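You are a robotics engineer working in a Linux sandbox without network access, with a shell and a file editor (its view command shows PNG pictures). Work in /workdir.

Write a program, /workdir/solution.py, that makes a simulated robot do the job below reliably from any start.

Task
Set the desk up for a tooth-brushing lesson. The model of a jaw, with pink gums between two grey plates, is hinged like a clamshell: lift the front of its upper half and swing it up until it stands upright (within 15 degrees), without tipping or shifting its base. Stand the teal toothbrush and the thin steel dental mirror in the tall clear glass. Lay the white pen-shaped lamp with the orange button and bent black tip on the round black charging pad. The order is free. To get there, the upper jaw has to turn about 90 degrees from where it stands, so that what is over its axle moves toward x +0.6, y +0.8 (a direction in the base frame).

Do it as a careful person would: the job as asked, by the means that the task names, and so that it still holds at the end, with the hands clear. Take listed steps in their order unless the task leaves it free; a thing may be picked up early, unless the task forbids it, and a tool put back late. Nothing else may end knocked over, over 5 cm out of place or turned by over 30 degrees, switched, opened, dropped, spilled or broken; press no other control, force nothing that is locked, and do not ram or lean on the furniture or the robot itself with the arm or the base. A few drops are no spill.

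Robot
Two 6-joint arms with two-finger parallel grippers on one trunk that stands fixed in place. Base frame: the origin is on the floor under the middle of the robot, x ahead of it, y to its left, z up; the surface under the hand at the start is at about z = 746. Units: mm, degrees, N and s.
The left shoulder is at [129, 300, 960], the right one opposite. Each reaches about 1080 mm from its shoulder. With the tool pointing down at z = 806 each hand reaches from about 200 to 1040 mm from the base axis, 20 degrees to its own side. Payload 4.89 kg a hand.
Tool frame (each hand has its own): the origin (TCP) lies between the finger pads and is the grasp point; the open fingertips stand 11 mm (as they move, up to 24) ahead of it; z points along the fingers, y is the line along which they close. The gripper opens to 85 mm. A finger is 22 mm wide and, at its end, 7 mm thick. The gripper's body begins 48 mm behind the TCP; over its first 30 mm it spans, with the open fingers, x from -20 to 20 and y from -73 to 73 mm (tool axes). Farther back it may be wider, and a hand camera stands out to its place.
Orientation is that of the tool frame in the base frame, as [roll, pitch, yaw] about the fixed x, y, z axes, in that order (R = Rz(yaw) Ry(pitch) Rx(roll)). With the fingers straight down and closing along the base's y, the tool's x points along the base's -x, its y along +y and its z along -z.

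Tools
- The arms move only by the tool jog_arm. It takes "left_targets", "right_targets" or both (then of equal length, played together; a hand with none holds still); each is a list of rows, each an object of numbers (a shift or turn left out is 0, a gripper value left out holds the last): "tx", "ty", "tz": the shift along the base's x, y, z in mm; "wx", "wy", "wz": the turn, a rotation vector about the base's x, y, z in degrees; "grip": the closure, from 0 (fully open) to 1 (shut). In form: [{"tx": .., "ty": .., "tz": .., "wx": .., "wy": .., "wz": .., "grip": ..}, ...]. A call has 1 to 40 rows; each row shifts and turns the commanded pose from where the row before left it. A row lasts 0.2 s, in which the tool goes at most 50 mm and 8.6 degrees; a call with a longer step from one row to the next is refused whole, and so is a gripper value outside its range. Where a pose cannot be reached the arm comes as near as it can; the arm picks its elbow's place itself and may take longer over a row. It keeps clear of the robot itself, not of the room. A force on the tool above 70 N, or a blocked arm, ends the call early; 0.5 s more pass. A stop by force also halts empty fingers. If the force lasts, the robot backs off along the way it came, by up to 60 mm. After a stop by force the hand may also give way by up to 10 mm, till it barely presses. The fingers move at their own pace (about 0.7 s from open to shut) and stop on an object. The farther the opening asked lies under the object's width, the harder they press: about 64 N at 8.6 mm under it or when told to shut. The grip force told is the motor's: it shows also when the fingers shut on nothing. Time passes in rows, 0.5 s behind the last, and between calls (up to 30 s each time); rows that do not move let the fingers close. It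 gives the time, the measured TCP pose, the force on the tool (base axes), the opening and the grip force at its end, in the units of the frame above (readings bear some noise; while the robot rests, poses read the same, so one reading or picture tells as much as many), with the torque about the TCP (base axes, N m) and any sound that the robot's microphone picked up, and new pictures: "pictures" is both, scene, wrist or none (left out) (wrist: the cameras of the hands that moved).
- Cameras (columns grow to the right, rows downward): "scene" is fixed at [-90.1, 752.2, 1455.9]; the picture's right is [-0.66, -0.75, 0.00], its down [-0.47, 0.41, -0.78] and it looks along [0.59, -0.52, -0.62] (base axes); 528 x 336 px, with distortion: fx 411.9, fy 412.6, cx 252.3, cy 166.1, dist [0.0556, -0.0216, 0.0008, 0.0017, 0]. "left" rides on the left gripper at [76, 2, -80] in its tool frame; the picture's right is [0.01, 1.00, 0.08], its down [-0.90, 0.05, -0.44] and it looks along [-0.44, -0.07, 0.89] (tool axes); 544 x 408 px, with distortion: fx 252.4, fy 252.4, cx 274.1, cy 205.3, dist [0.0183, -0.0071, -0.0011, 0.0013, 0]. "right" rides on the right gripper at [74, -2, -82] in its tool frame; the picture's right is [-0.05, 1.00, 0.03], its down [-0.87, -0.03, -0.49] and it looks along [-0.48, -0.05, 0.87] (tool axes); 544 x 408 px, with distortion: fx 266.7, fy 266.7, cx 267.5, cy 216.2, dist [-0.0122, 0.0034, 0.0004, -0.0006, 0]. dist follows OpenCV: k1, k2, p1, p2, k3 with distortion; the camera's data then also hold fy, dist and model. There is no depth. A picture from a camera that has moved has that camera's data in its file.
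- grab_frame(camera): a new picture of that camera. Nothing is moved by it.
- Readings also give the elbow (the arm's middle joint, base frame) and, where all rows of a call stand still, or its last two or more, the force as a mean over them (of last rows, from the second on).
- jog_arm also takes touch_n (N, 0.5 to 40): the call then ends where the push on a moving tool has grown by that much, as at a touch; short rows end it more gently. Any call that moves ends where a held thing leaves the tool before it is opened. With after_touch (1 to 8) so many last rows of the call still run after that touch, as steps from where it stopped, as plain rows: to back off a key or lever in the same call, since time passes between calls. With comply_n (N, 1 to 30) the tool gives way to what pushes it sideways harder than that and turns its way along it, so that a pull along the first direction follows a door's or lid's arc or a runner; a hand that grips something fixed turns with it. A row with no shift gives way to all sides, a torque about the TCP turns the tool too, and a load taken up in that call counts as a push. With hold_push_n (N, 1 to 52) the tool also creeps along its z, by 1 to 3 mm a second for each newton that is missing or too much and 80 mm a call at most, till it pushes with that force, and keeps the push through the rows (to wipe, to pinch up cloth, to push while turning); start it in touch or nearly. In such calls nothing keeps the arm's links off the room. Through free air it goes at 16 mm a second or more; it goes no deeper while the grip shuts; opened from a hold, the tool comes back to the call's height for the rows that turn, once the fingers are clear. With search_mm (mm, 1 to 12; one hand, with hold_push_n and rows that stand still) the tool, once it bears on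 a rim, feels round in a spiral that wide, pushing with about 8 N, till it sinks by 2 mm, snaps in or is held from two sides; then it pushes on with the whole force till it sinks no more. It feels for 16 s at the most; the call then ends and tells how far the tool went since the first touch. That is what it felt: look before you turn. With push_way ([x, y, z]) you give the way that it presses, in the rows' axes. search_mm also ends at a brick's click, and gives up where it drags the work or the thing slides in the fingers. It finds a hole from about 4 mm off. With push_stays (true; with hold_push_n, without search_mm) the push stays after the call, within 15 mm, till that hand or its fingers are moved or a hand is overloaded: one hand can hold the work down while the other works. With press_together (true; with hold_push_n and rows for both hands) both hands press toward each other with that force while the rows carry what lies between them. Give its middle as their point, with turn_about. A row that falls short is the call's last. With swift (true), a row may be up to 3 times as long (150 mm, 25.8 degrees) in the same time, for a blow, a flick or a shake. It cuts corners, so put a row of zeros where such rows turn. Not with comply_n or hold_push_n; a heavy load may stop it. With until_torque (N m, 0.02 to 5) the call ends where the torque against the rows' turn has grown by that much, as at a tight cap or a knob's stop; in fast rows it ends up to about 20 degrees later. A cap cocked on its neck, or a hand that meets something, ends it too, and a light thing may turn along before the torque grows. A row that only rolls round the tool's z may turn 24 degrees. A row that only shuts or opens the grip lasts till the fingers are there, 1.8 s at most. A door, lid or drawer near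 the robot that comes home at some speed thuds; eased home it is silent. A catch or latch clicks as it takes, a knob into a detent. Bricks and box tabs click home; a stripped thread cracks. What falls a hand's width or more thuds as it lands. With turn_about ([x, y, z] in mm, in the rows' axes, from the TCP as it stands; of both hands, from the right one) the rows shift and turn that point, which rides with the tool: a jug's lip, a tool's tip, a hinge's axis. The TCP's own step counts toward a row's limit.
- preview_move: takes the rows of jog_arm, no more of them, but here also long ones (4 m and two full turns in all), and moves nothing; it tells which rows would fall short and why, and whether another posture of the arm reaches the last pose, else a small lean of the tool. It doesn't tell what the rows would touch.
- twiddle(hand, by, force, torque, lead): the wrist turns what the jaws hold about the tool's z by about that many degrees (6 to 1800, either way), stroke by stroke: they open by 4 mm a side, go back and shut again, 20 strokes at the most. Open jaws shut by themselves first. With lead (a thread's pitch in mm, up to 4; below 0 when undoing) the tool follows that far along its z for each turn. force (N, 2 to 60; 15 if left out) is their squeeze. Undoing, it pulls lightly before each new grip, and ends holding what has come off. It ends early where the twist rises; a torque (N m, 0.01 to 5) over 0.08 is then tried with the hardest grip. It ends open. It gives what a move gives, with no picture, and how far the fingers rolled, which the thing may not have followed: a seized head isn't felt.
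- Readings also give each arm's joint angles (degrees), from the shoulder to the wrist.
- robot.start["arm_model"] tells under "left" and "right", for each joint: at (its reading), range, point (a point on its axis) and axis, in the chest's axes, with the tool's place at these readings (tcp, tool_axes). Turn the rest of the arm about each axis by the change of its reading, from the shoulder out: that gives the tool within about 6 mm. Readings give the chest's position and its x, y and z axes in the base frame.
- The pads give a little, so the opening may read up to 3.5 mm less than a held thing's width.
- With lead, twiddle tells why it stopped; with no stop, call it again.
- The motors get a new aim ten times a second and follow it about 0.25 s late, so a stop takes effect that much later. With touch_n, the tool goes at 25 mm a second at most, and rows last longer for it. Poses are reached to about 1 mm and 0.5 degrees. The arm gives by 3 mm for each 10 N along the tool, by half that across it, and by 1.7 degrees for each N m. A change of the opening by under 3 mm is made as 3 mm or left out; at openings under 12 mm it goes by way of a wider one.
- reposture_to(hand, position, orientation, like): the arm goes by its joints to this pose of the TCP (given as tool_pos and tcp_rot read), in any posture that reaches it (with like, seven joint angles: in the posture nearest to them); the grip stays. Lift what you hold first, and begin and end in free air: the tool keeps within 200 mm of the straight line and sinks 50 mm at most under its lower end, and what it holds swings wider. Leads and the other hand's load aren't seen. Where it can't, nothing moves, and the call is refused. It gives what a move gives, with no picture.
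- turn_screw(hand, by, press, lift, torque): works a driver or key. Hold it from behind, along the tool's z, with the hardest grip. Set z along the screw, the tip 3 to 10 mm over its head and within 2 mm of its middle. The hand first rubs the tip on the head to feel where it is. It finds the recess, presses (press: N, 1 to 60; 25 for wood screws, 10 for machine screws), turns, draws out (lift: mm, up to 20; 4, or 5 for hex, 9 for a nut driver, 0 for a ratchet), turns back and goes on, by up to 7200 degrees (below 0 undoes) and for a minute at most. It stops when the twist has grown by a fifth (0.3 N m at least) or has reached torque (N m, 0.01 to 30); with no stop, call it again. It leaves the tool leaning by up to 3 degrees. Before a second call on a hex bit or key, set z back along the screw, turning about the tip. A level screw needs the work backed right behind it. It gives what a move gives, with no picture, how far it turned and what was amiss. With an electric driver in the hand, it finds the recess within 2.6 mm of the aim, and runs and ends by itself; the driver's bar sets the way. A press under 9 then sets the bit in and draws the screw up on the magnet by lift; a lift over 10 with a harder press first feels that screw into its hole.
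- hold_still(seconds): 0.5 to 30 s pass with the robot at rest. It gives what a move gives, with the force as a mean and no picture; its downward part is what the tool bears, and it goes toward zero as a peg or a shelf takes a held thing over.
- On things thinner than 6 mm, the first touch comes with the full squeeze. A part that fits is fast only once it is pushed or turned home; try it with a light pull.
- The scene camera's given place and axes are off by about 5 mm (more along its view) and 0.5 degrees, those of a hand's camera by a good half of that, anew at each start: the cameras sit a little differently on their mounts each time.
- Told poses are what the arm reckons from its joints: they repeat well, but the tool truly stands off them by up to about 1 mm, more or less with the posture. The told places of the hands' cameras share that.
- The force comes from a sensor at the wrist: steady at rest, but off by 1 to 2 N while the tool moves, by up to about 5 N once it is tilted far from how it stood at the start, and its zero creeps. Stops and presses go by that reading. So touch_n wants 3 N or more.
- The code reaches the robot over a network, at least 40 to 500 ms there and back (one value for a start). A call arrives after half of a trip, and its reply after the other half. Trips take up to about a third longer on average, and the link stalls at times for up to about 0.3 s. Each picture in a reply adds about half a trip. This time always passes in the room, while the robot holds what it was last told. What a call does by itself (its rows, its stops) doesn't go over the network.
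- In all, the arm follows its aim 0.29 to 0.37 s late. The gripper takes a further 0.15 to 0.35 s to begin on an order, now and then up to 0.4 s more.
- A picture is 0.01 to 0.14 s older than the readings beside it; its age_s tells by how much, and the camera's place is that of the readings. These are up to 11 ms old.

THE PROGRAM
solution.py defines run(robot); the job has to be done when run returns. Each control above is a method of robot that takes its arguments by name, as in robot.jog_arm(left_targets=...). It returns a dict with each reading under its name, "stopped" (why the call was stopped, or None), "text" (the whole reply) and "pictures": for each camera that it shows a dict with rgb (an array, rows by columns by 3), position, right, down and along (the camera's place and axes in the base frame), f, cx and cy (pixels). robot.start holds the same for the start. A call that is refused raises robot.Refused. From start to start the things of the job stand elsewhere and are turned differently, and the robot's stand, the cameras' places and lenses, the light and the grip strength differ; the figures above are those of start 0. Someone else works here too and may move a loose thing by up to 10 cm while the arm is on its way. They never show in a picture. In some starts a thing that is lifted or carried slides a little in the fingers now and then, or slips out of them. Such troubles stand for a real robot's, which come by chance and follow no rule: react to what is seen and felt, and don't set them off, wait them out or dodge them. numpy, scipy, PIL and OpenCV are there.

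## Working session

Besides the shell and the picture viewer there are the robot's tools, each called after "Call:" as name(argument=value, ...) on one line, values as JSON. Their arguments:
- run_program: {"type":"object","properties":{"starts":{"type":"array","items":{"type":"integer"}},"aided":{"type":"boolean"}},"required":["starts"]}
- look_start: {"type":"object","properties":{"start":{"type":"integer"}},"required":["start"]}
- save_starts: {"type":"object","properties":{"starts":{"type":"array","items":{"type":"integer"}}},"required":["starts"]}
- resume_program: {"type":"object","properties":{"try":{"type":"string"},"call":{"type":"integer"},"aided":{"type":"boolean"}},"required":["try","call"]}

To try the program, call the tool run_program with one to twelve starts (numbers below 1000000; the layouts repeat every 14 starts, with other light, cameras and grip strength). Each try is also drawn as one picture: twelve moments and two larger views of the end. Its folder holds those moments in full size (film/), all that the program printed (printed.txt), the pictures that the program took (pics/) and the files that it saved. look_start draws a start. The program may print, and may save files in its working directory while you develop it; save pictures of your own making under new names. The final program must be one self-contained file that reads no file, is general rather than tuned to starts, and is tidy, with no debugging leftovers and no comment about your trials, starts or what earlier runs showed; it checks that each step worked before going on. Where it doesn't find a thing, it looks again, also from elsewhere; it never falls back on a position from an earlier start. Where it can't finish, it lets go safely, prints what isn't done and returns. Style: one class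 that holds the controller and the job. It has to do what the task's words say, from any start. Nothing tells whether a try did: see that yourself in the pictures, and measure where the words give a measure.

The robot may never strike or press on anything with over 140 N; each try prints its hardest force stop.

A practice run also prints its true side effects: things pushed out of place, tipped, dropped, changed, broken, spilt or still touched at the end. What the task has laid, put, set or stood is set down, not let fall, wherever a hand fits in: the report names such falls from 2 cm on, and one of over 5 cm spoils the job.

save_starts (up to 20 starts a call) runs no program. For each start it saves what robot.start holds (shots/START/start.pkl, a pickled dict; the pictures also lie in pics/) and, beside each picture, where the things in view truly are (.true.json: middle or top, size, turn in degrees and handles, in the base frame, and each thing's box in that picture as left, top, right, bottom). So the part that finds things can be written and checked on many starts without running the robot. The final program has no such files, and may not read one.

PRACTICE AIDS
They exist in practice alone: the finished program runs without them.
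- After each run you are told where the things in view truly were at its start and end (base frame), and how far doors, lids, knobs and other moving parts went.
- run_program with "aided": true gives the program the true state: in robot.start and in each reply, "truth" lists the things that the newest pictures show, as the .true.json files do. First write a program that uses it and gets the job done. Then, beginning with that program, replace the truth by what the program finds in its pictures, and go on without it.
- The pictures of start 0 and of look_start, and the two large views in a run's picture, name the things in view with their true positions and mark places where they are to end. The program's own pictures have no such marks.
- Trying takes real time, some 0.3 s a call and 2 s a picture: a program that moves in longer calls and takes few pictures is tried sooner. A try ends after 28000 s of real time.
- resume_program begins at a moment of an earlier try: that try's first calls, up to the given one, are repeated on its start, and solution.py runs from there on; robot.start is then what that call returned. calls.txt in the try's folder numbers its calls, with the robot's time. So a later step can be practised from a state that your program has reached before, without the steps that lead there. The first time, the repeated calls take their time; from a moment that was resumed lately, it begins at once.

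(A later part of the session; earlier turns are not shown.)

Call:
run_program(starts=[42,45,46,47,51,52,53,54], aided=true)

```text
start 42: the program ran to its end; ended at 113 s after 54 calls; force stops 0; side effects: curing light is still touched; picture: runs/011_start42/film.png
truly, at the start (base frame, mm): upper jaw middle [460.0, 198.0, 793.0], turned to -0.0 degrees (shut 0.0, open 95.0); toothbrush middle [406.0, 385.0, 753.0], turned 156.0 degrees; tall glass middle [639.0, 174.0, 816.0], turned 39.0 degrees; mouth mirror middle [433.0, 570.0, 753.0], turned 96.0 degrees; curing light middle [611.0, 65.0, 757.0], turned -3.0 degrees; charging pad top [539.0, -119.0, 757.0], turned -84.0 degrees; cement capsule middle [524.0, 394.0, 753.0], turned 159.0 degrees; sterilising start button middle [730.0, 497.0, 853.0], slid to -0.0 (shut 0.0, open 2.0); mixing time dial middle [693.0, 383.0, 815.0], turned to -50.0 degrees (shut -50.0, open 50.0); cement capsule middle [585.0, 471.0, 753.0], turned 147.0 degrees; microwave time dial middle [477.0, 851.0, 1062.0], turned to 0.0 degrees (shut 0.0, open 330.0); instrument tray middle [406.0, 581.0, 753.0], turned -162.0 degrees; cement capsule middle [597.0, 366.0, 753.0], turned -168.0 degrees; cement capsule middle [569.0, 297.0, 753.0], turned -168.0 degrees
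truly, at the end (base frame, mm): upper jaw middle [460.0, 198.0, 793.0], turned to -0.0 degrees (shut 0.0, open 95.0); toothbrush middle [406.0, 385.0, 753.0], turned 156.0 degrees; tall glass middle [639.0, 174.0, 816.0], turned 39.0 degrees; mouth mirror middle [433.0, 570.0, 753.0], turned 96.0 degrees; curing light middle [529.0, 105.0, 757.0], turned -3.0 degrees; charging pad top [539.0, -119.0, 757.0], turned -84.0 degrees; curing light button middle [528.0, 109.0, 769.0], slid to -0.0 (shut 0.0, open 2.0); jaw model middle [466.0, 205.0, 771.0], turned -37.0 degrees; cement capsule middle [569.0, 297.0, 753.0], turned -168.0 degrees; charging pad middle [539.0, -119.0, 751.0], turned -84.0 degrees; wax heat dial middle [749.0, 148.0, 773.0], turned to 0.0 degrees (shut 0.0, open 120.0); mixer start button middle [706.0, 289.0, 810.0], slid to -0.0 (shut 0.0, open 2.0); cement capsule middle [597.0, 366.0, 753.0], turned -168.0 degrees; cement capsule middle [524.0, 394.0, 753.0], turned 159.0 degrees; microwave time dial middle [477.0, 851.0, 1062.0], turned to 0.0 degrees (shut 0.0, open 330.0); wax melting pot middle [818.0, 149.0, 783.0], turned -84.0 degrees
truly, parts that move: upper jaw turns from 0 (shut) to 95 (open) degrees: -0 at the start, -0 to -0 on the way, -0 at the end; sterilising start button slides from 0 (shut) to 2 (open) mm: -0 at the start, -0 to -0 on the way, -0 at the end; mixing time dial turns from -50 (shut) to 50 (open) degrees: -50 at the start, -50 to -50 on the way, -50 at the end; microwave time dial turns from 0 (shut) to 330 (open) degrees: 0 at the start, 0 to 0 on the way, 0 at the end; sterilising box drawer slides from 0 (shut) to 125 (open) mm: 0 at the start, 0 to 0 on the way, 0 at the end; mixer start button slides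 from 0 (shut) to 2 (open) mm: -0 at the start, -0 to -0 on the way, -0 at the end; capsule mixer hood turns from 0 (shut) to 85 (open) degrees: -0 at the start, -0 to -0 on the way, -0 at the end; curing light button slides from 0 (shut) to 2 (open) mm: -0 at the start, -0 to -0 on the way, -0 at the end
CRASH

start 45: the program ran to its end; ended at 106 s after 41 calls; force stops 0; side effects: curing light is still touched; picture: runs/011_start45/film.png
truly, at the start (base frame, mm): upper jaw middle [483.0, 150.0, 793.0], turned to -0.0 degrees (shut 0.0, open 95.0); toothbrush middle [492.0, 310.0, 752.0], turned 136.0 degrees; tall glass middle [510.0, 44.0, 815.0], turned -129.0 degrees; mouth mirror middle [508.0, 515.0, 752.0], turned -102.0 degrees; curing light middle [383.0, -26.0, 756.0], turned -85.0 degrees; charging pad top [513.0, -185.0, 756.0], turned -94.0 degrees; sterilising start button middle [799.0, 393.0, 853.0], slid to -0.0 (shut 0.0, open 2.0); microwave start button middle [613.0, 760.0, 954.0], slid to -0.0 (shut 0.0, open 2.0); curing light button middle [387.0, -24.0, 769.0], slid to -0.0 (shut 0.0, open 2.0); mixing time dial middle [744.0, 287.0, 815.0], turned to -50.0 degrees (shut -50.0, open 50.0); cement capsule middle [626.0, 349.0, 752.0], turned -176.0 degrees; cement capsule middle [566.0, 337.0, 752.0], turned -116.0 degrees; charging pad middle [513.0, -185.0, 751.0], turned -94.0 degrees; instrument tray middle [498.0, 530.0, 752.0], turned 170.0 degrees; capsule mixer hood middle [831.0, 236.0, 859.0], turned to -0.0 degrees (shut 0.0, open 85.0); cement capsule middle [610.0, 263.0, 752.0], turned -139.0 degrees
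truly, at the end (base frame, mm): upper jaw middle [483.0, 150.0, 793.0], turned to -0.0 degrees (shut 0.0, open 95.0); toothbrush middle [492.0, 310.0, 752.0], turned 136.0 degrees; tall glass middle [510.0, 44.0, 815.0], turned -129.0 degrees; mouth mirror middle [508.0, 515.0, 752.0], turned -102.0 degrees; curing light middle [384.0, -26.0, 756.0], turned -85.0 degrees; charging pad top [513.0, -185.0, 756.0], turned -94.0 degrees; curing light button middle [388.0, -24.0, 769.0], slid to -0.0 (shut 0.0, open 2.0); jaw model middle [491.0, 151.0, 770.0], turned -83.0 degrees; charging pad middle [513.0, -185.0, 751.0], turned -94.0 degrees; cement capsule middle [640.0, 221.0, 752.0], turned -150.0 degrees; cement capsule middle [610.0, 263.0, 752.0], turned -139.0 degrees; right study desk drawer middle [584.0, -283.0, 649.0], slid to 0.0 (shut 0.0, open 425.0); cement capsule middle [566.0, 337.0, 752.0], turned -116.0 degrees; wax heat dial middle [763.0, 46.0, 772.0], turned to 0.0 degrees (shut 0.0, open 120.0); left study desk drawer middle [619.0, 282.0, 649.0], slid to 0.0 (shut 0.0, open 425.0); microwave start button middle [613.0, 760.0, 954.0], slid to -0.0 (shut 0.0, open 2.0)
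truly, parts that move: upper jaw turns from 0 (shut) to 95 (open) degrees: -0 at the start, -0 to -0 on the way, -0 at the end; sterilising start button slides from 0 (shut) to 2 (open) mm: -0 at the start, -0 to -0 on the way, -0 at the end; microwave start button slides from 0 (shut) to 2 (open) mm: -0 at the start, -0 to -0 on the way, -0 at the end; curing light button slides from 0 (shut) to 2 (open) mm: -0 at the start, -0 to -0 on the way, -0 at the end; mixing time dial turns from -50 (shut) to 50 (open) degrees: -50 at the start, -50 to -50 on the way, -50 at the end; capsule mixer hood turns from 0 (shut) to 85 (open) degrees: -0 at the start, -0 to -0 on the way, -0 at the end; sterilising box drawer slides from 0 (shut) to 125 (open) mm: 0 at the start, 0 to 0 on the way, 0 at the end; mixer start button slides from 0 (shut) to 2 (open) mm: -0 at the start, -0 to -0 on the way, -0 at the end
CRASH

start 46: the program ran to its end; ended at 97 s after 38 calls; force stops 0; side effects: curing light is still touched; picture: runs/011_start46/film.png
truly, at the start (base frame, mm): upper jaw middle [842.0, -436.0, 802.0], turned to -0.0 degrees (shut 0.0, open 95.0); toothbrush middle [933.0, -336.0, 762.0], turned -3.0 degrees; tall glass middle [899.0, -681.0, 824.0], turned -41.0 degrees; mouth mirror middle [1096.0, -252.0, 762.0], turned 38.0 degrees; curing light middle [714.0, -581.0, 765.0], turned -29.0 degrees; charging pad top [602.0, -699.0, 766.0], turned -140.0 degrees
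truly, at the end (base frame, mm): upper jaw middle [842.0, -436.0, 802.0], turned to -0.0 degrees (shut 0.0, open 95.0); toothbrush middle [933.0, -336.0, 762.0], turned -3.0 degrees; tall glass middle [899.0, -681.0, 824.0], turned -41.0 degrees; mouth mirror middle [1096.0, -252.0, 762.0], turned 38.0 degrees; curing light middle [714.0, -580.0, 765.0], turned -29.0 degrees; curing light button middle [715.0, -576.0, 778.0], slid to -0.0 (shut 0.0, open 2.0); charging pad middle [602.0, -699.0, 760.0], turned -140.0 degrees; jaw model middle [842.0, -445.0, 779.0], turned -176.0 degrees; cement capsule middle [946.0, -428.0, 761.0], turned 147.0 degrees; wax heat dial middle [941.0, -719.0, 781.0], turned to 0.0 degrees (shut 0.0, open 120.0); cement capsule middle [1007.0, -454.0, 761.0], turned 155.0 degrees; cement capsule middle [1026.0, -503.0, 761.0], turned -169.0 degrees; mixer start button middle [1033.0, -604.0, 819.0], slid to -0.0 (shut 0.0, open 2.0); wax melting pot middle [981.0, -775.0, 792.0], turned -140.0 degrees; charging pad cord middle [853.0, -897.0, 784.0]; cement capsule middle [1065.0, -411.0, 761.0], turned 138.0 degrees
truly, parts that move: upper jaw turns from 0 (shut) to 95 (open) degrees: -0 at the start, -0 to -0 on the way, -0 at the end; curing light button slides from 0 (shut) to 2 (open) mm: -0 at the start, -0 to -0 on the way, -0 at the end; wax heat dial turns from 0 (shut) to 120 (open) degrees: 0 at the start, 0 to 0 on the way, 0 at the end; mixer start button slides from 0 (shut) to 2 (open) mm: -0 at the start, -0 to -0 on the way, -0 at the end; mixing time dial turns from -50 (shut) to 50 (open) degrees: -50 at the start, -50 to -50 on the way, -50 at the end; capsule mixer hood turns from 0 (shut) to 85 (open) degrees: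 -0 at the start, -0 to -0 on the way, -0 at the end
CRASH

start 47: the program ran to its end; ended at 95 s after 41 calls; force stops 0; side effects: curing light is still touched; picture: runs/011_start47/film.png
truly, at the start (base frame, mm): upper jaw middle [485.0, 127.0, 793.0], turned to -0.0 degrees (shut 0.0, open 95.0); toothbrush middle [497.0, 320.0, 753.0], turned 0.0 degrees; tall glass middle [663.0, 136.0, 815.0], turned 176.0 degrees; mouth mirror middle [545.0, 456.0, 753.0], turned 98.0 degrees; curing light middle [482.0, 25.0, 756.0], turned 16.0 degrees; charging pad top [498.0, -212.0, 757.0], turned -96.0 degrees; curing light button middle [480.0, 28.0, 769.0], slid to -0.0 (shut 0.0, open 2.0); charging pad middle [498.0, -212.0, 751.0], turned -96.0 degrees; jaw model middle [492.0, 133.0, 770.0], turned -53.0 degrees
truly, at the end (base frame, mm): upper jaw middle [485.0, 127.0, 793.0], turned to -0.0 degrees (shut 0.0, open 95.0); toothbrush middle [497.0, 320.0, 753.0], turned 0.0 degrees; tall glass middle [663.0, 136.0, 815.0], turned 176.0 degrees; mouth mirror middle [545.0, 456.0, 753.0], turned 98.0 degrees; curing light middle [482.0, 25.0, 756.0], turned 16.0 degrees; charging pad top [498.0, -212.0, 757.0], turned -96.0 degrees; curing light button middle [480.0, 29.0, 769.0], slid to -0.0 (shut 0.0, open 2.0); jaw model middle [492.0, 133.0, 770.0], turned -53.0 degrees; microwave time dial middle [629.0, 751.0, 1062.0], turned to 0.0 degrees (shut 0.0, open 330.0); cement capsule middle [587.0, 197.0, 752.0], turned 134.0 degrees; charging pad middle [498.0, -212.0, 751.0], turned -96.0 degrees; cement capsule middle [575.0, 261.0, 752.0], turned -117.0 degrees; wax heat dial middle [756.0, 9.0, 772.0], turned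 to 0.0 degrees (shut 0.0, open 120.0); mixer start button middle [742.0, 155.0, 810.0], slid to -0.0 (shut 0.0, open 2.0); cement capsule middle [644.0, 285.0, 752.0], turned -179.0 degrees; cement capsule middle [632.0, 317.0, 752.0], turned -178.0 degrees
truly, parts that move: upper jaw turns from 0 (shut) to 95 (open) degrees: -0 at the start, -0 to -0 on the way, -0 at the end; curing light button slides from 0 (shut) to 2 (open) mm: -0 at the start, -0 to -0 on the way, -0 at the end; microwave start button slides from 0 (shut) to 2 (open) mm: -0 at the start, -0 to -0 on the way, -0 at the end; sterilising start button slides from 0 (shut) to 2 (open) mm: -0 at the start, -0 to -0 on the way, -0 at the end; microwave time dial turns from 0 (shut) to 330 (open) degrees: 0 at the start, 0 to 0 on the way, 0 at the end; mixing time dial turns from -50 (shut) to 50 (open) degrees: -50 at the start, -50 to -50 on the way, -50 at the end; microwave stop button slides from 0 (shut) to 2 (open) mm: -0 at the start, -0 to -0 on the way, -0 at the end; sterilising box drawer slides from 0 (shut) to 125 (open) mm: 0 at the start, 0 to 0 on the way, 0 at the end
CRASH

start 51: the program ran to its end; ended at 120 s after 57 calls; force stops 0; side effects: curing light is still touched; picture: runs/011_start51/film.png
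truly, at the start (base frame, mm): upper jaw middle [463.0, 179.0, 794.0], turned to -0.0 degrees (shut 0.0, open 95.0); toothbrush middle [455.0, 357.0, 754.0], turned 119.0 degrees; tall glass middle [603.0, 32.0, 816.0], turned 166.0 degrees; mouth mirror middle [442.0, 557.0, 754.0], turned 61.0 degrees; curing light middle [413.0, 70.0, 757.0], turned -10.0 degrees; charging pad top [500.0, -151.0, 758.0], turned -89.0 degrees; microwave time dial middle [522.0, 821.0, 1063.0], turned to 0.0 degrees (shut 0.0, open 330.0); microwave start button middle [532.0, 799.0, 955.0], slid to -0.0 (shut 0.0, open 2.0); curing light button middle [412.0, 74.0, 770.0], slid to -0.0 (shut 0.0, open 2.0); microwave stop button middle [531.0, 843.0, 955.0], slid to -0.0 (shut 0.0, open 2.0); charging pad middle [500.0, -151.0, 752.0], turned -89.0 degrees; jaw model middle [470.0, 184.0, 771.0], turned -57.0 degrees; bath lid middle [505.0, -421.0, 942.0], turned -89.0 degrees
truly, at the end (base frame, mm): upper jaw middle [463.0, 179.0, 794.0], turned to -0.0 degrees (shut 0.0, open 95.0); toothbrush middle [455.0, 357.0, 754.0], turned 119.0 degrees; tall glass middle [603.0, 32.0, 816.0], turned 166.0 degrees; mouth mirror middle [442.0, 557.0, 754.0], turned 61.0 degrees; curing light middle [478.0, 88.0, 757.0], turned -10.0 degrees; charging pad top [500.0, -151.0, 758.0], turned -89.0 degrees; curing light button middle [478.0, 93.0, 770.0], slid to -0.0 (shut 0.0, open 2.0); jaw model middle [470.0, 184.0, 771.0], turned -57.0 degrees; cement capsule middle [581.0, 273.0, 753.0], turned -122.0 degrees; cement capsule middle [534.0, 335.0, 753.0], turned 153.0 degrees; charging pad middle [500.0, -151.0, 752.0], turned -89.0 degrees; microwave time dial middle [522.0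, 821.0, 1063.0], turned to 0.0 degrees (shut 0.0, open 330.0); cement capsule middle [574.0, 357.0, 753.0], turned -171.0 degrees; cement capsule middle [574.0, 389.0, 753.0], turned -171.0 degrees; mixer start button middle [702.0, 241.0, 811.0], slid to -0.0 (shut 0.0, open 2.0); wax heat dial middle [732.0, 97.0, 773.0], turned to 0.0 degrees (shut 0.0, open 120.0)
truly, parts that move: upper jaw turns from 0 (shut) to 95 (open) degrees: -0 at the start, -0 to -0 on the way, -0 at the end; microwave time dial turns from 0 (shut) to 330 (open) degrees: 0 at the start, 0 to 0 on the way, 0 at the end; microwave start button slides from 0 (shut) to 2 (open) mm: -0 at the start, -0 to -0 on the way, -0 at the end; curing light button slides from 0 (shut) to 2 (open) mm: -0 at the start, -0 to -0 on the way, -0 at the end; microwave stop button slides from 0 (shut) to 2 (open) mm: -0 at the start, -0 to -0 on the way, -0 at the end; sterilising start button slides from 0 (shut) to 2 (open) mm: -0 at the start, -0 to -0 on the way, -0 at the end; mixing time dial turns from -50 (shut) to 50 (open) degrees: -50 at the start, -50 to -50 on the way, -50 at the end; sterilising box drawer slides from 0 (shut) to 125 (open) mm: 0 at the start, 0 to 0 on the way, 0 at the end
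CRASH

start 52: the program ran to its end; ended at 98 s after 41 calls; force stops 0; side effects: curing light is still touched; picture: runs/011_start52/film.png
truly, at the start (base frame, mm): upper jaw middle [479.0, 149.0, 790.0], turned to -0.0 degrees (shut 0.0, open 95.0); toothbrush middle [459.0, 280.0, 750.0], turned -52.0 degrees; tall glass middle [656.0, 90.0, 812.0], turned -85.0 degrees; mouth mirror middle [562.0, 492.0, 750.0], turned 58.0 degrees; curing light middle [453.0, -21.0, 753.0], turned -134.0 degrees; charging pad top [487.0, -194.0, 754.0], turned -97.0 degrees; microwave start button middle [638.0, 744.0, 952.0], slid to -0.0 (shut 0.0, open 2.0); curing light button middle [457.0, -23.0, 766.0], slid to -0.0 (shut 0.0, open 2.0); sterilising start button middle [804.0, 368.0, 850.0], slid to -0.0 (shut 0.0, open 2.0); instrument tray middle [529.0, 494.0, 749.0], turned 153.0 degrees; charging pad middle [487.0, -194.0, 748.0], turned -97.0 degrees; cement capsule middle [616.0, 353.0, 749.0], turned -162.0 degrees; jaw model middle [487.0, 145.0, 767.0], turned -122.0 degrees; mixing time dial middle [743.0, 264.0, 812.0], turned to -50.0 degrees (shut -50.0, open 50.0); sterilising box drawer middle [813.0, 462.0, 767.0], slid to 0.0 (shut 0.0, open 125.0); instrument sterilising box middle [865.0, 456.0, 795.0], turned -97.0 degrees
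truly, at the end (base frame, mm): upper jaw middle [479.0, 149.0, 790.0], turned to -0.0 degrees (shut 0.0, open 95.0); toothbrush middle [459.0, 280.0, 750.0], turned -52.0 degrees; tall glass middle [656.0, 90.0, 812.0], turned -85.0 degrees; mouth mirror middle [562.0, 492.0, 750.0], turned 58.0 degrees; curing light middle [454.0, -22.0, 753.0], turned -134.0 degrees; charging pad top [487.0, -194.0, 754.0], turned -97.0 degrees; curing light button middle [458.0, -24.0, 766.0], slid to -0.0 (shut 0.0, open 2.0); jaw model middle [487.0, 145.0, 767.0], turned -122.0 degrees; charging pad middle [487.0, -194.0, 748.0], turned -97.0 degrees; cement capsule middle [566.0, 220.0, 749.0], turned 175.0 degrees; wax heat dial middle [748.0, 23.0, 769.0], turned to 0.0 degrees (shut 0.0, open 120.0); cement capsule middle [580.0, 277.0, 749.0], turned 164.0 degrees; mixer start button middle [736.0, 169.0, 807.0], slid to -0.0 (shut 0.0, open 2.0); left study desk drawer middle [618.0, 267.0, 647.0], slid to 0.0 (shut 0.0, open 425.0); right study desk drawer middle [552.0, -296.0, 647.0], slid to 0.0 (shut 0.0, open 425.0); cement capsule middle [652.0, 281.0, 749.0], turned 169.0 degrees
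truly, parts that move: upper jaw turns from 0 (shut) to 95 (open) degrees: -0 at the start, -0 to -0 on the way, -0 at the end; microwave start button slides from 0 (shut) to 2 (open) mm: -0 at the start, -0 to -0 on the way, -0 at the end; curing light button slides from 0 (shut) to 2 (open) mm: -0 at the start, -0 to -0 on the way, -0 at the end; sterilising start button slides from 0 (shut) to 2 (open) mm: -0 at the start, -0 to -0 on the way, -0 at the end; mixing time dial turns from -50 (shut) to 50 (open) degrees: -50 at the start, -50 to -50 on the way, -50 at the end; sterilising box drawer slides from 0 (shut) to 125 (open) mm: 0 at the start, 0 to 0 on the way, 0 at the end; mixer start button slides from 0 (shut) to 2 (open) mm: -0 at the start, -0 to -0 on the way, -0 at the end; capsule mixer hood turns from 0 (shut) to 85 (open) degrees: -0 at the start, -0 to -0 on the way, -0 at the end
CRASH

start 53: the program ran to its end; ended at 89 s after 37 calls; force stops 0; side effects: curing light is still touched; picture: runs/011_start53/film.png
truly, at the start (base frame, mm): upper jaw middle [496.0, 152.0, 794.0], turned to -0.0 degrees (shut 0.0, open 95.0); toothbrush middle [421.0, 248.0, 754.0], turned -105.0 degrees; tall glass middle [719.0, 12.0, 817.0], turned 157.0 degrees; mouth mirror middle [546.0, 510.0, 754.0], turned 80.0 degrees; curing light middle [535.0, 64.0, 758.0], turned -3.0 degrees; charging pad top [501.0, -196.0, 758.0], turned -96.0 degrees; plaster study model middle [823.0, -199.0, 1420.0], turned -91.0 degrees; cement capsule middle [577.0, 283.0, 754.0], turned 143.0 degrees
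truly, at the end (base frame, mm): upper jaw middle [496.0, 152.0, 794.0], turned to -0.0 degrees (shut 0.0, open 95.0); toothbrush middle [421.0, 248.0, 754.0], turned -105.0 degrees; tall glass middle [719.0, 12.0, 817.0], turned 157.0 degrees; mouth mirror middle [546.0, 510.0, 754.0], turned 80.0 degrees; curing light middle [535.0, 61.0, 759.0], turned -4.0 degrees; charging pad top [501.0, -196.0, 758.0], turned -96.0 degrees; curing light button middle [534.0, 63.0, 772.0], slid to -0.0 (shut 0.0, open 2.0); jaw model middle [504.0, 152.0, 772.0], turned -86.0 degrees; cement capsule middle [629.0, 172.0, 754.0], turned 145.0 degrees; microwave time dial middle [628.0, 768.0, 1063.0], turned to 0.0 degrees (shut 0.0, open 330.0); cement capsule middle [577.0, 283.0, 754.0], turned 143.0 degrees; cement capsule middle [663.0, 245.0, 754.0], turned -168.0 degrees; wax heat dial middle [759.0, 26.0, 774.0], turned to 0.0 degrees (shut 0.0, open 120.0); charging pad middle [501.0, -196.0, 752.0], turned -96.0 degrees; mixer start button middle [744.0, 172.0, 811.0], slid to -0.0 (shut 0.0, open 2.0); cement capsule middle [633.0, 333.0, 754.0], turned -178.0 degrees
truly, parts that move: upper jaw turns from 0 (shut) to 95 (open) degrees: -0 at the start, -0 to -0 on the way, -0 at the end; sterilising start button slides from 0 (shut) to 2 (open) mm: -0 at the start, -0 to -0 on the way, -0 at the end; microwave start button slides from 0 (shut) to 2 (open) mm: -0 at the start, -0 to -0 on the way, -0 at the end; mixing time dial turns from -50 (shut) to 50 (open) degrees: -50 at the start, -50 to -50 on the way, -50 at the end; microwave time dial turns from 0 (shut) to 330 (open) degrees: 0 at the start, 0 to 0 on the way, 0 at the end; sterilising box drawer slides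 from 0 (shut) to 125 (open) mm: 0 at the start, 0 to 0 on the way, 0 at the end; mixer start button slides from 0 (shut) to 2 (open) mm: -0 at the start, -0 to -0 on the way, -0 at the end; capsule mixer hood turns from 0 (shut) to 85 (open) degrees: -0 at the start, -0 to -0 on the way, -0 at the end
CRASH

start 54: the program ran to its end; ended at 90 s after 42 calls; force stops 0; side effects: curing light is still touched; picture: runs/011_start54/film.png
truly, at the start (base frame, mm): upper jaw middle [413.0, 182.0, 805.0], turned to -0.0 degrees (shut 0.0, open 95.0); toothbrush middle [412.0, 294.0, 765.0], turned -155.0 degrees; tall glass middle [641.0, 47.0, 827.0], turned -51.0 degrees; mouth mirror middle [410.0, 525.0, 765.0], turned 86.0 degrees; curing light middle [480.0, 37.0, 768.0], turned 164.0 degrees; charging pad top [483.0, -151.0, 769.0], turned -87.0 degrees; microwave start button middle [481.0, 800.0, 966.0], slid to -0.0 (shut 0.0, open 2.0); curing light button middle [480.0, 33.0, 781.0], slid to -0.0 (shut 0.0, open 2.0); sterilising start button middle [705.0, 455.0, 865.0], slid to -0.0 (shut 0.0, open 2.0); instrument tray middle [391.0, 533.0, 764.0], turned -174.0 degrees; cement capsule middle [538.0, 392.0, 764.0], turned -169.0 degrees; mixing time dial middle [662.0, 343.0, 827.0], turned to -50.0 degrees (shut -50.0, open 50.0); cement capsule middle [539.0, 360.0, 764.0], turned -169.0 degrees; charging pad middle [483.0, -151.0, 763.0], turned -87.0 degrees; jaw model middle [421.0, 185.0, 782.0], turned -68.0 degrees; cement capsule middle [581.0, 322.0, 764.0], turned -175.0 degrees
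truly, at the end (base frame, mm): upper jaw middle [413.0, 182.0, 805.0], turned to -0.0 degrees (shut 0.0, open 95.0); toothbrush middle [412.0, 294.0, 765.0], turned -155.0 degrees; tall glass middle [641.0, 47.0, 827.0], turned -51.0 degrees; mouth mirror middle [410.0, 525.0, 765.0], turned 86.0 degrees; curing light middle [480.0, 37.0, 768.0], turned 164.0 degrees; charging pad top [483.0, -151.0, 769.0], turned -87.0 degrees; curing light button middle [480.0, 33.0, 781.0], slid to -0.0 (shut 0.0, open 2.0); charging pad middle [483.0, -151.0, 763.0], turned -87.0 degrees; jaw model middle [421.0, 185.0, 782.0], turned -68.0 degrees; wax heat dial middle [706.0, 106.0, 784.0], turned to 0.0 degrees (shut 0.0, open 120.0); cement capsule middle [511.0, 273.0, 764.0], turned -141.0 degrees; wax melting pot middle [775.0, 103.0, 795.0], turned -87.0 degrees; mixer start button middle [670.0, 248.0, 822.0], slid to -0.0 (shut 0.0, open 2.0); charging pad cord middle [793.0, -73.0, 787.0]; cement capsule middle [581.0, 322.0, 764.0], turned -175.0 degrees; cement capsule middle [539.0, 360.0, 764.0], turned -169.0 degrees
truly, parts that move: upper jaw turns from 0 (shut) to 95 (open) degrees: -0 at the start, -0 to -0 on the way, -0 at the end; microwave start button slides from 0 (shut) to 2 (open) mm: -0 at the start, -0 to -0 on the way, -0 at the end; curing light button slides from 0 (shut) to 2 (open) mm: -0 at the start, -0 to -0 on the way, -0 at the end; sterilising start button slides from 0 (shut) to 2 (open) mm: -0 at the start, -0 to -0 on the way, -0 at the end; mixing time dial turns from -50 (shut) to 50 (open) degrees: -50 at the start, -50 to -50 on the way, -50 at the end; sterilising box drawer slides from 0 (shut) to 125 (open) mm: 0 at the start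, 0 to 0 on the way, 0 at the end; mixer start button slides from 0 (shut) to 2 (open) mm: -0 at the start, -0 to -0 on the way, -0 at the end; capsule mixer hood turns from 0 (shut) to 85 (open) degrees: -0 at the start, -0 to -0 on the way, -0 at the end
CRASH
```

```bash
cd /workdir; ls runs | tail -20; for d in runs/011_start42 runs/011_start46; do echo == $d; tail -30 $d/dev.txt; done
```

```text
010_start28
010_start29
010_start30
010_start31
010_start32
010_start33
010_start34
010_start35
010_start37
010_start38
010_start40
010_start41
011_start42
011_start45
011_start46
011_start47
011_start51
011_start52
011_start53
011_start54
== runs/011_start42
         ~~~~~~~~~~~~^^
  File "solution.py", line 1433, in work
    if not self.attempt(step, 10):
           ~~~~~~~~~~~~^^^^^^^^^^
  File "solution.py", line 1388, in attempt
    step()
    ~~~~^^
  File "solution.py", line 1493, in w
    try: r=f(s,*a,**k); return r
           ~^^^^^^^^^^
  File "solution.py", line 1244, in lay_lamp
    hand = self.holder_of("lamp") or self.pick("lamp")
                                     ~~~~~~~~~^^^^^^^^
  File "solution.py", line 1493, in w
    try: r=f(s,*a,**k); return r
           ~^^^^^^^^^^
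  File "solution.py", line 1056, in pick
    self.follow(hand, straight(self.pose(hand), shift(z=45) @ self.pose(hand), 10.0))
    ~~~~~~~~~~~^^^^^^^^^^^^^^^^^^^^^^^^^^^^^^^^^^^^^^^^^^^^^^^^^^^^^^^^^^^^^^^^^^^^^^
  File "solution.py", line 707, in follow
    stopped = self.jog(hand, rows_of(path) + [REST], **options)
  File "solution.py", line 700, in jog
    self.reading = self.robot.jog_arm(**{hand + "_targets": rows[first:first + MOST_ROWS]}, **options)
                   ~~~~~~~~~~~~~~~~~~^^^^^^^^^^^^^^^^^^^^^^^^^^^^^^^^^^^^^^^^^^^^^^^^^^^^^^^^^^^^^^^^^
  File "solution.py", line 1541, in jog_arm
    if l and l.name in s.due and len(k)==1 and 'grip' not in rows[0]:
             ^^^^^^^^^^^^^^^
TypeError: argument of type 'function' is not iterable

END t 112.8 cpu 42 pics 17
== runs/011_start46
         ~~~~~~~~~~~~^^
  File "solution.py", line 1433, in work
    if not self.attempt(step, 10):
           ~~~~~~~~~~~~^^^^^^^^^^
  File "solution.py", line 1388, in attempt
    step()
    ~~~~^^
  File "solution.py", line 1493, in w
    try: r=f(s,*a,**k); return r
           ~^^^^^^^^^^
  File "solution.py", line 1244, in lay_lamp
    hand = self.holder_of("lamp") or self.pick("lamp")
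                                     ~~~~~~~~~^^^^^^^^
  File "solution.py", line 1493, in w
    try: r=f(s,*a,**k); return r
           ~^^^^^^^^^^
  File "solution.py", line 1056, in pick
    self.follow(hand, straight(self.pose(hand), shift(z=45) @ self.pose(hand), 10.0))
    ~~~~~~~~~~~^^^^^^^^^^^^^^^^^^^^^^^^^^^^^^^^^^^^^^^^^^^^^^^^^^^^^^^^^^^^^^^^^^^^^^
  File "solution.py", line 707, in follow
    stopped = self.jog(hand, rows_of(path) + [REST], **options)
  File "solution.py", line 700, in jog
    self.reading = self.robot.jog_arm(**{hand + "_targets": rows[first:first + MOST_ROWS]}, **options)
                   ~~~~~~~~~~~~~~~~~~^^^^^^^^^^^^^^^^^^^^^^^^^^^^^^^^^^^^^^^^^^^^^^^^^^^^^^^^^^^^^^^^^
  File "solution.py", line 1541, in jog_arm
    if l and l.name in s.due and len(k)==1 and 'grip' not in rows[0]:
             ^^^^^^^^^^^^^^^
TypeError: argument of type 'function' is not iterable

END t 96.6 cpu 36 pics 12
```

```bash
cd /workdir/dev; cat build.sh; cat tail_drop.py
```

```text
#!/bin/sh
cd /workdir; cat dev/p1_geo.py dev/p2_vision.py dev/p3_job.py $1 > solution.py; python -m py_compile solution.py && wc -l solution.py


# ================= development logging =================
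import pickle, time, traceback, builtins, functools
np.set_printoptions(suppress=True,precision=1,linewidth=200)
_out=open('dev.txt','w')
def L(*a): builtins.print(*a,file=_out,flush=True)
def print(*a):
    L('!!',*a,'|',' < '.join(f'{f.name}' for f in traceback.extract_tb(__import__('sys').exc_info()[2])[::-1] if f.name!='w')); a[0].startswith('Not') and builtins.print(*a)
NAMES={'lamp':'curing light','toothbrush':'toothbrush','mirror':'mouth mirror','glass':'tall glass','jaw':'upper jaw','tray':'instrument tray','pad':'charging pad_top'}
def _true(T,name):
    t=T[NAMES[name]]
    if name=='pad': return flat_pose(*t['top'][:2],t['top'][2]-11.5,t['yaw']+90)
    if name=='tray': return flat_pose(*t['centre'][:2],t['foot_top_z'][0],t['yaw'])
    if name=='glass': return shift(*t['centre'][:2],t['centre'][2]-70)
    if name=='jaw': return flat_pose(*t['pivot'],np.degrees(np.arctan2(t['axis'][1],t['axis'][0]))-90)
    th=LONG_THINGS[name]
    return flat_pose(*t['centre'][:2],t['foot_top_z'][0]+th.axis_height,t['yaw'])@shift(-np.mean(th.ends),4 if name=='lamp' else 0)
def _err(T,name,pose):
    if NAMES[name] not in T: return pose[:3,3]
    m=shift(*LOOKS[name].middle); d=inverse(_true(T,name)@m)@pose@m; return np.r_[d[:3,3],0 if name=='glass' else yaw_of(d)]
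class Spy:
    def __init__(s, robot):
        s.r=robot; s.start={k:v for k,v in robot.start.items() if k!='truth'}; s.Refused=robot.Refused; s.T={}; s.log=[]; s.last=robot.start; s.n=0; s.job=None; s.seen={}; s.held=set(); s.upd(robot.start); s.fits=[]
    def upd(s,r):
        s.fresh=[]
        for t in r.get('truth',[]) or []:
            k=t['name']+('_top' if 'top' in t else '')
            if k in s.T and 'centre' in t and k not in ('cement capsule','curing light button','upper jaw') and np.linalg.norm(np.subtract(t['centre'],s.T[k]['centre']))>2.9 and k not in s.held: L(f'   MOVED {k} {s.T[k]["centre"]} {s.T[k].get("yaw")} -> {t["centre"]} {t.get("yaw")} tilt {t.get("tilt")} calls {s.seen[k]}..{s.n}')
            s.T[k]=t; s.fresh.append(k); s.seen[k]=s.n; s.held.discard(k)
        if s.job: s.held|={NAMES[l.name] for l in s.job.loads.values() if l}
    def grab_frame(s,camera):
        r=s.r.grab_frame(camera=camera); s.n+=1; s.upd(r); j=s.job
        tag='/'.join(f.name for f in traceback.extract_stack() if hasattr(Lesson,f.name) and f.name not in('work','attempt','snap','look'))
        s.log.append(dict(tag=tag,cam=camera,n=s.n,pic=r['pictures'][camera],T=dict(s.T),fresh=s.fresh,read={k:v for k,v in s.last.items() if k not in('pictures','truth','text','arm_model')},
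            loads={h:(l.name,l.pose.copy()) for h,l in j.loads.items() if l}, places={k:v.copy() for k,v in j.places.items()},cor=dict(j.corrections),desk=j.desk))
        return r
    def preview_move(s,**k):
        r=s.r.preview_move(**k); s.n+=1
        if 'every row is in reach' not in r['text']: L('   preview:',r['text'][:110])
        return r
    def jog_arm(s,**k):
        r=s.r.jog_arm(**k); s.n+=1; s.last=r; s.held|={NAMES[l.name] for l in s.job.loads.values() if l}
        h='left' if 'left_targets' in k else 'right'; rows=k[h+'_targets']; snd=[l for l in r['text'].split('\n') if 'sound' in l or 'heard' in l or 'out of reach' in l]
        if r['stopped'] or 0<rows[0].get('grip',0) or snd:
            L(f"   [{s.n}] t={r['time']} {h} ask={85*(1-rows[0].get('grip',np.nan)):.0f} w={r[h+'_grip_width']} gf={r[h+'_gripper_force']} pos={r[h+'_tool_pos']} F={r[h+'_contact_force']} {(r['stopped'] or '')[:130]}",snd or '')
        return r
    def __getattr__(s,a): return getattr(s.r,a)
def _wrap(name,after):
    f=getattr(Lesson,name)
    def w(s,*a,**k):
        s.robot.fits=[] if name!='locate' else s.robot.fits; r=None
        try: r=f(s,*a,**k); return r
        finally:
            try: L(f'[{s.robot.n}] t={s.robot.last["time"]} p{len(s.robot.log)-1}',name,*after(s,r,*a,**k))
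            except Exception as e: L('log error',name,repr(e))
    setattr(Lesson,name,w)
def _best(s,n=None): return [(k,round(max(v for a,v in s.robot.fits if a==k),2)) for k in dict(s.robot.fits)]
def _load(s,r,hand,*a,**k):
    l=s.loads[hand]; P=s.pose(hand); c=carry(l.pose,[np.mean(LONG_THINGS[l.name].ends)*EX])[0]; t=s.robot.T.get(NAMES[l.name])
    return l.name,hand,[round(v,2) for a,v in s.robot.fits],'axis',l.pose[:3,0]*57.3,'centre',c,'err',t and c-carry(inverse(P),[t['centre']])[0]
_wrap('survey',lambda s,r:[f'\n    {n} {_err(s.robot.T,n,p)}' for n,p in s.places.items()]+[_best(s),len(s.capsules),s.robot.support])
_wrap('inspect',lambda s,r,n,*a,**k:(n,bool(r),_best(s),n in s.places and _err(s.robot.T,n,s.places[n])))
_wrap('confirm',lambda s,r,n,v:(n,_best(s),r is not None and _err(s.robot.T,n,r)))
_wrap('measure_jaw',lambda s,r:(round(s.jaw_angle,1),s.robot.T.get('upper jaw',{}).get('now'),_best(s)))
_wrap('measure_load',_load)
_wrap('stands_in_glass',lambda s,r,n:(n,r,_best(s)))
for _n in('pick','hand_over','lower_into_glass','open_jaw','lay_lamp'): _wrap(_n,lambda s,r,*a,**k:('ended',r,'cpu',round(time.process_time())))
_lr=lamp_roll
def lamp_roll(*a):
    r=_lr(*a)
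    if r: L('ROLL',r)
    return r
_wig=Lesson.way_into_glass
def wig(s,*a): s.lastway=_wig(s,*a); return s.lastway
Lesson.way_into_glass=wig
_lg=Lesson.let_go
def lg(s,hand,*a):
    l=s.loads[hand]
    if l and l.by_head: L('DEPTH',l.name,round(s.pose(hand)[2,3]-s.lastway[3,2,3],1),[round(v,2) for a,v in s.robot.fits[-2:]])
    _lg(s,hand,*a)
Lesson.let_go=lg
def run(robot):
    global fit, calibrate
    spy=Spy(robot); spy.job=Lesson(spy); f0,c0=fit,calibrate; spy.support=None
    def fit(views,name,*a,**k):
        r=f0(views,name,*a,**k); spy.fits.append((name,float(r.score))); return r
    def calibrate(*a):
        r=c0(*a); spy.support=r.support; return r
    try: spy.job.work()
    except Exception: L(traceback.format_exc()); builtins.print('CRASH')
    finally:
        L('END t',spy.last['time'],'cpu',round(time.process_time()),'pics',len(spy.log)); pickle.dump(spy.log,open('log.pkl','wb'))


_jog=Spy.jog_arm
def jog_arm(s,**k):
    if not hasattr(s,'rng'):
        s.rng=np.random.default_rng(int(abs(s.start['left_tool_pos'][0])*10)); s.due={'lamp':s.rng.integers(3,14),'mirror':s.rng.integers(3,75),'toothbrush':s.rng.integers(3,75)}
    h='left' if 'left_targets' in k else 'right'; rows=k[h+'_targets']; l=s.job.loads[h]
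    if l and l.name in s.due and len(k)==1 and 'grip' not in rows[0]:
        n=s.due[l.name]
        if n>=len(rows): s.due[l.name]-=len(rows)
        else:
            del s.due[l.name]; extra=[]
            if l.name=='lamp':
                ax=(s.job.pose(h)@l.pose)[:3,0]*s.rng.choice([-1,1])*s.rng.uniform(5,8); extra=[dict(tz=20.)]*4+[dict(wx=ax[0],wy=ax[1])]*4; n=min(n,4) if abs(rows[0].get('tx',0))+abs(rows[0].get('ty',0))<1 else 0
            _jog(s,**{h+'_targets':(rows[:n]+extra)[:38]+[dict(grip=0.45),REST]}); r=dict(_jog(s,**{h+'_targets':[dict(grip=1.0),REST]}))
            L('   !! DROP',l.name,l.by_head,carry(inverse(s.job.desk),[r[h+'_tool_pos']])[0]); r['stopped']='injected: the held thing left the tool'; return r
    return _jog(s,**k)
Spy.jog_arm=jog_arm
```

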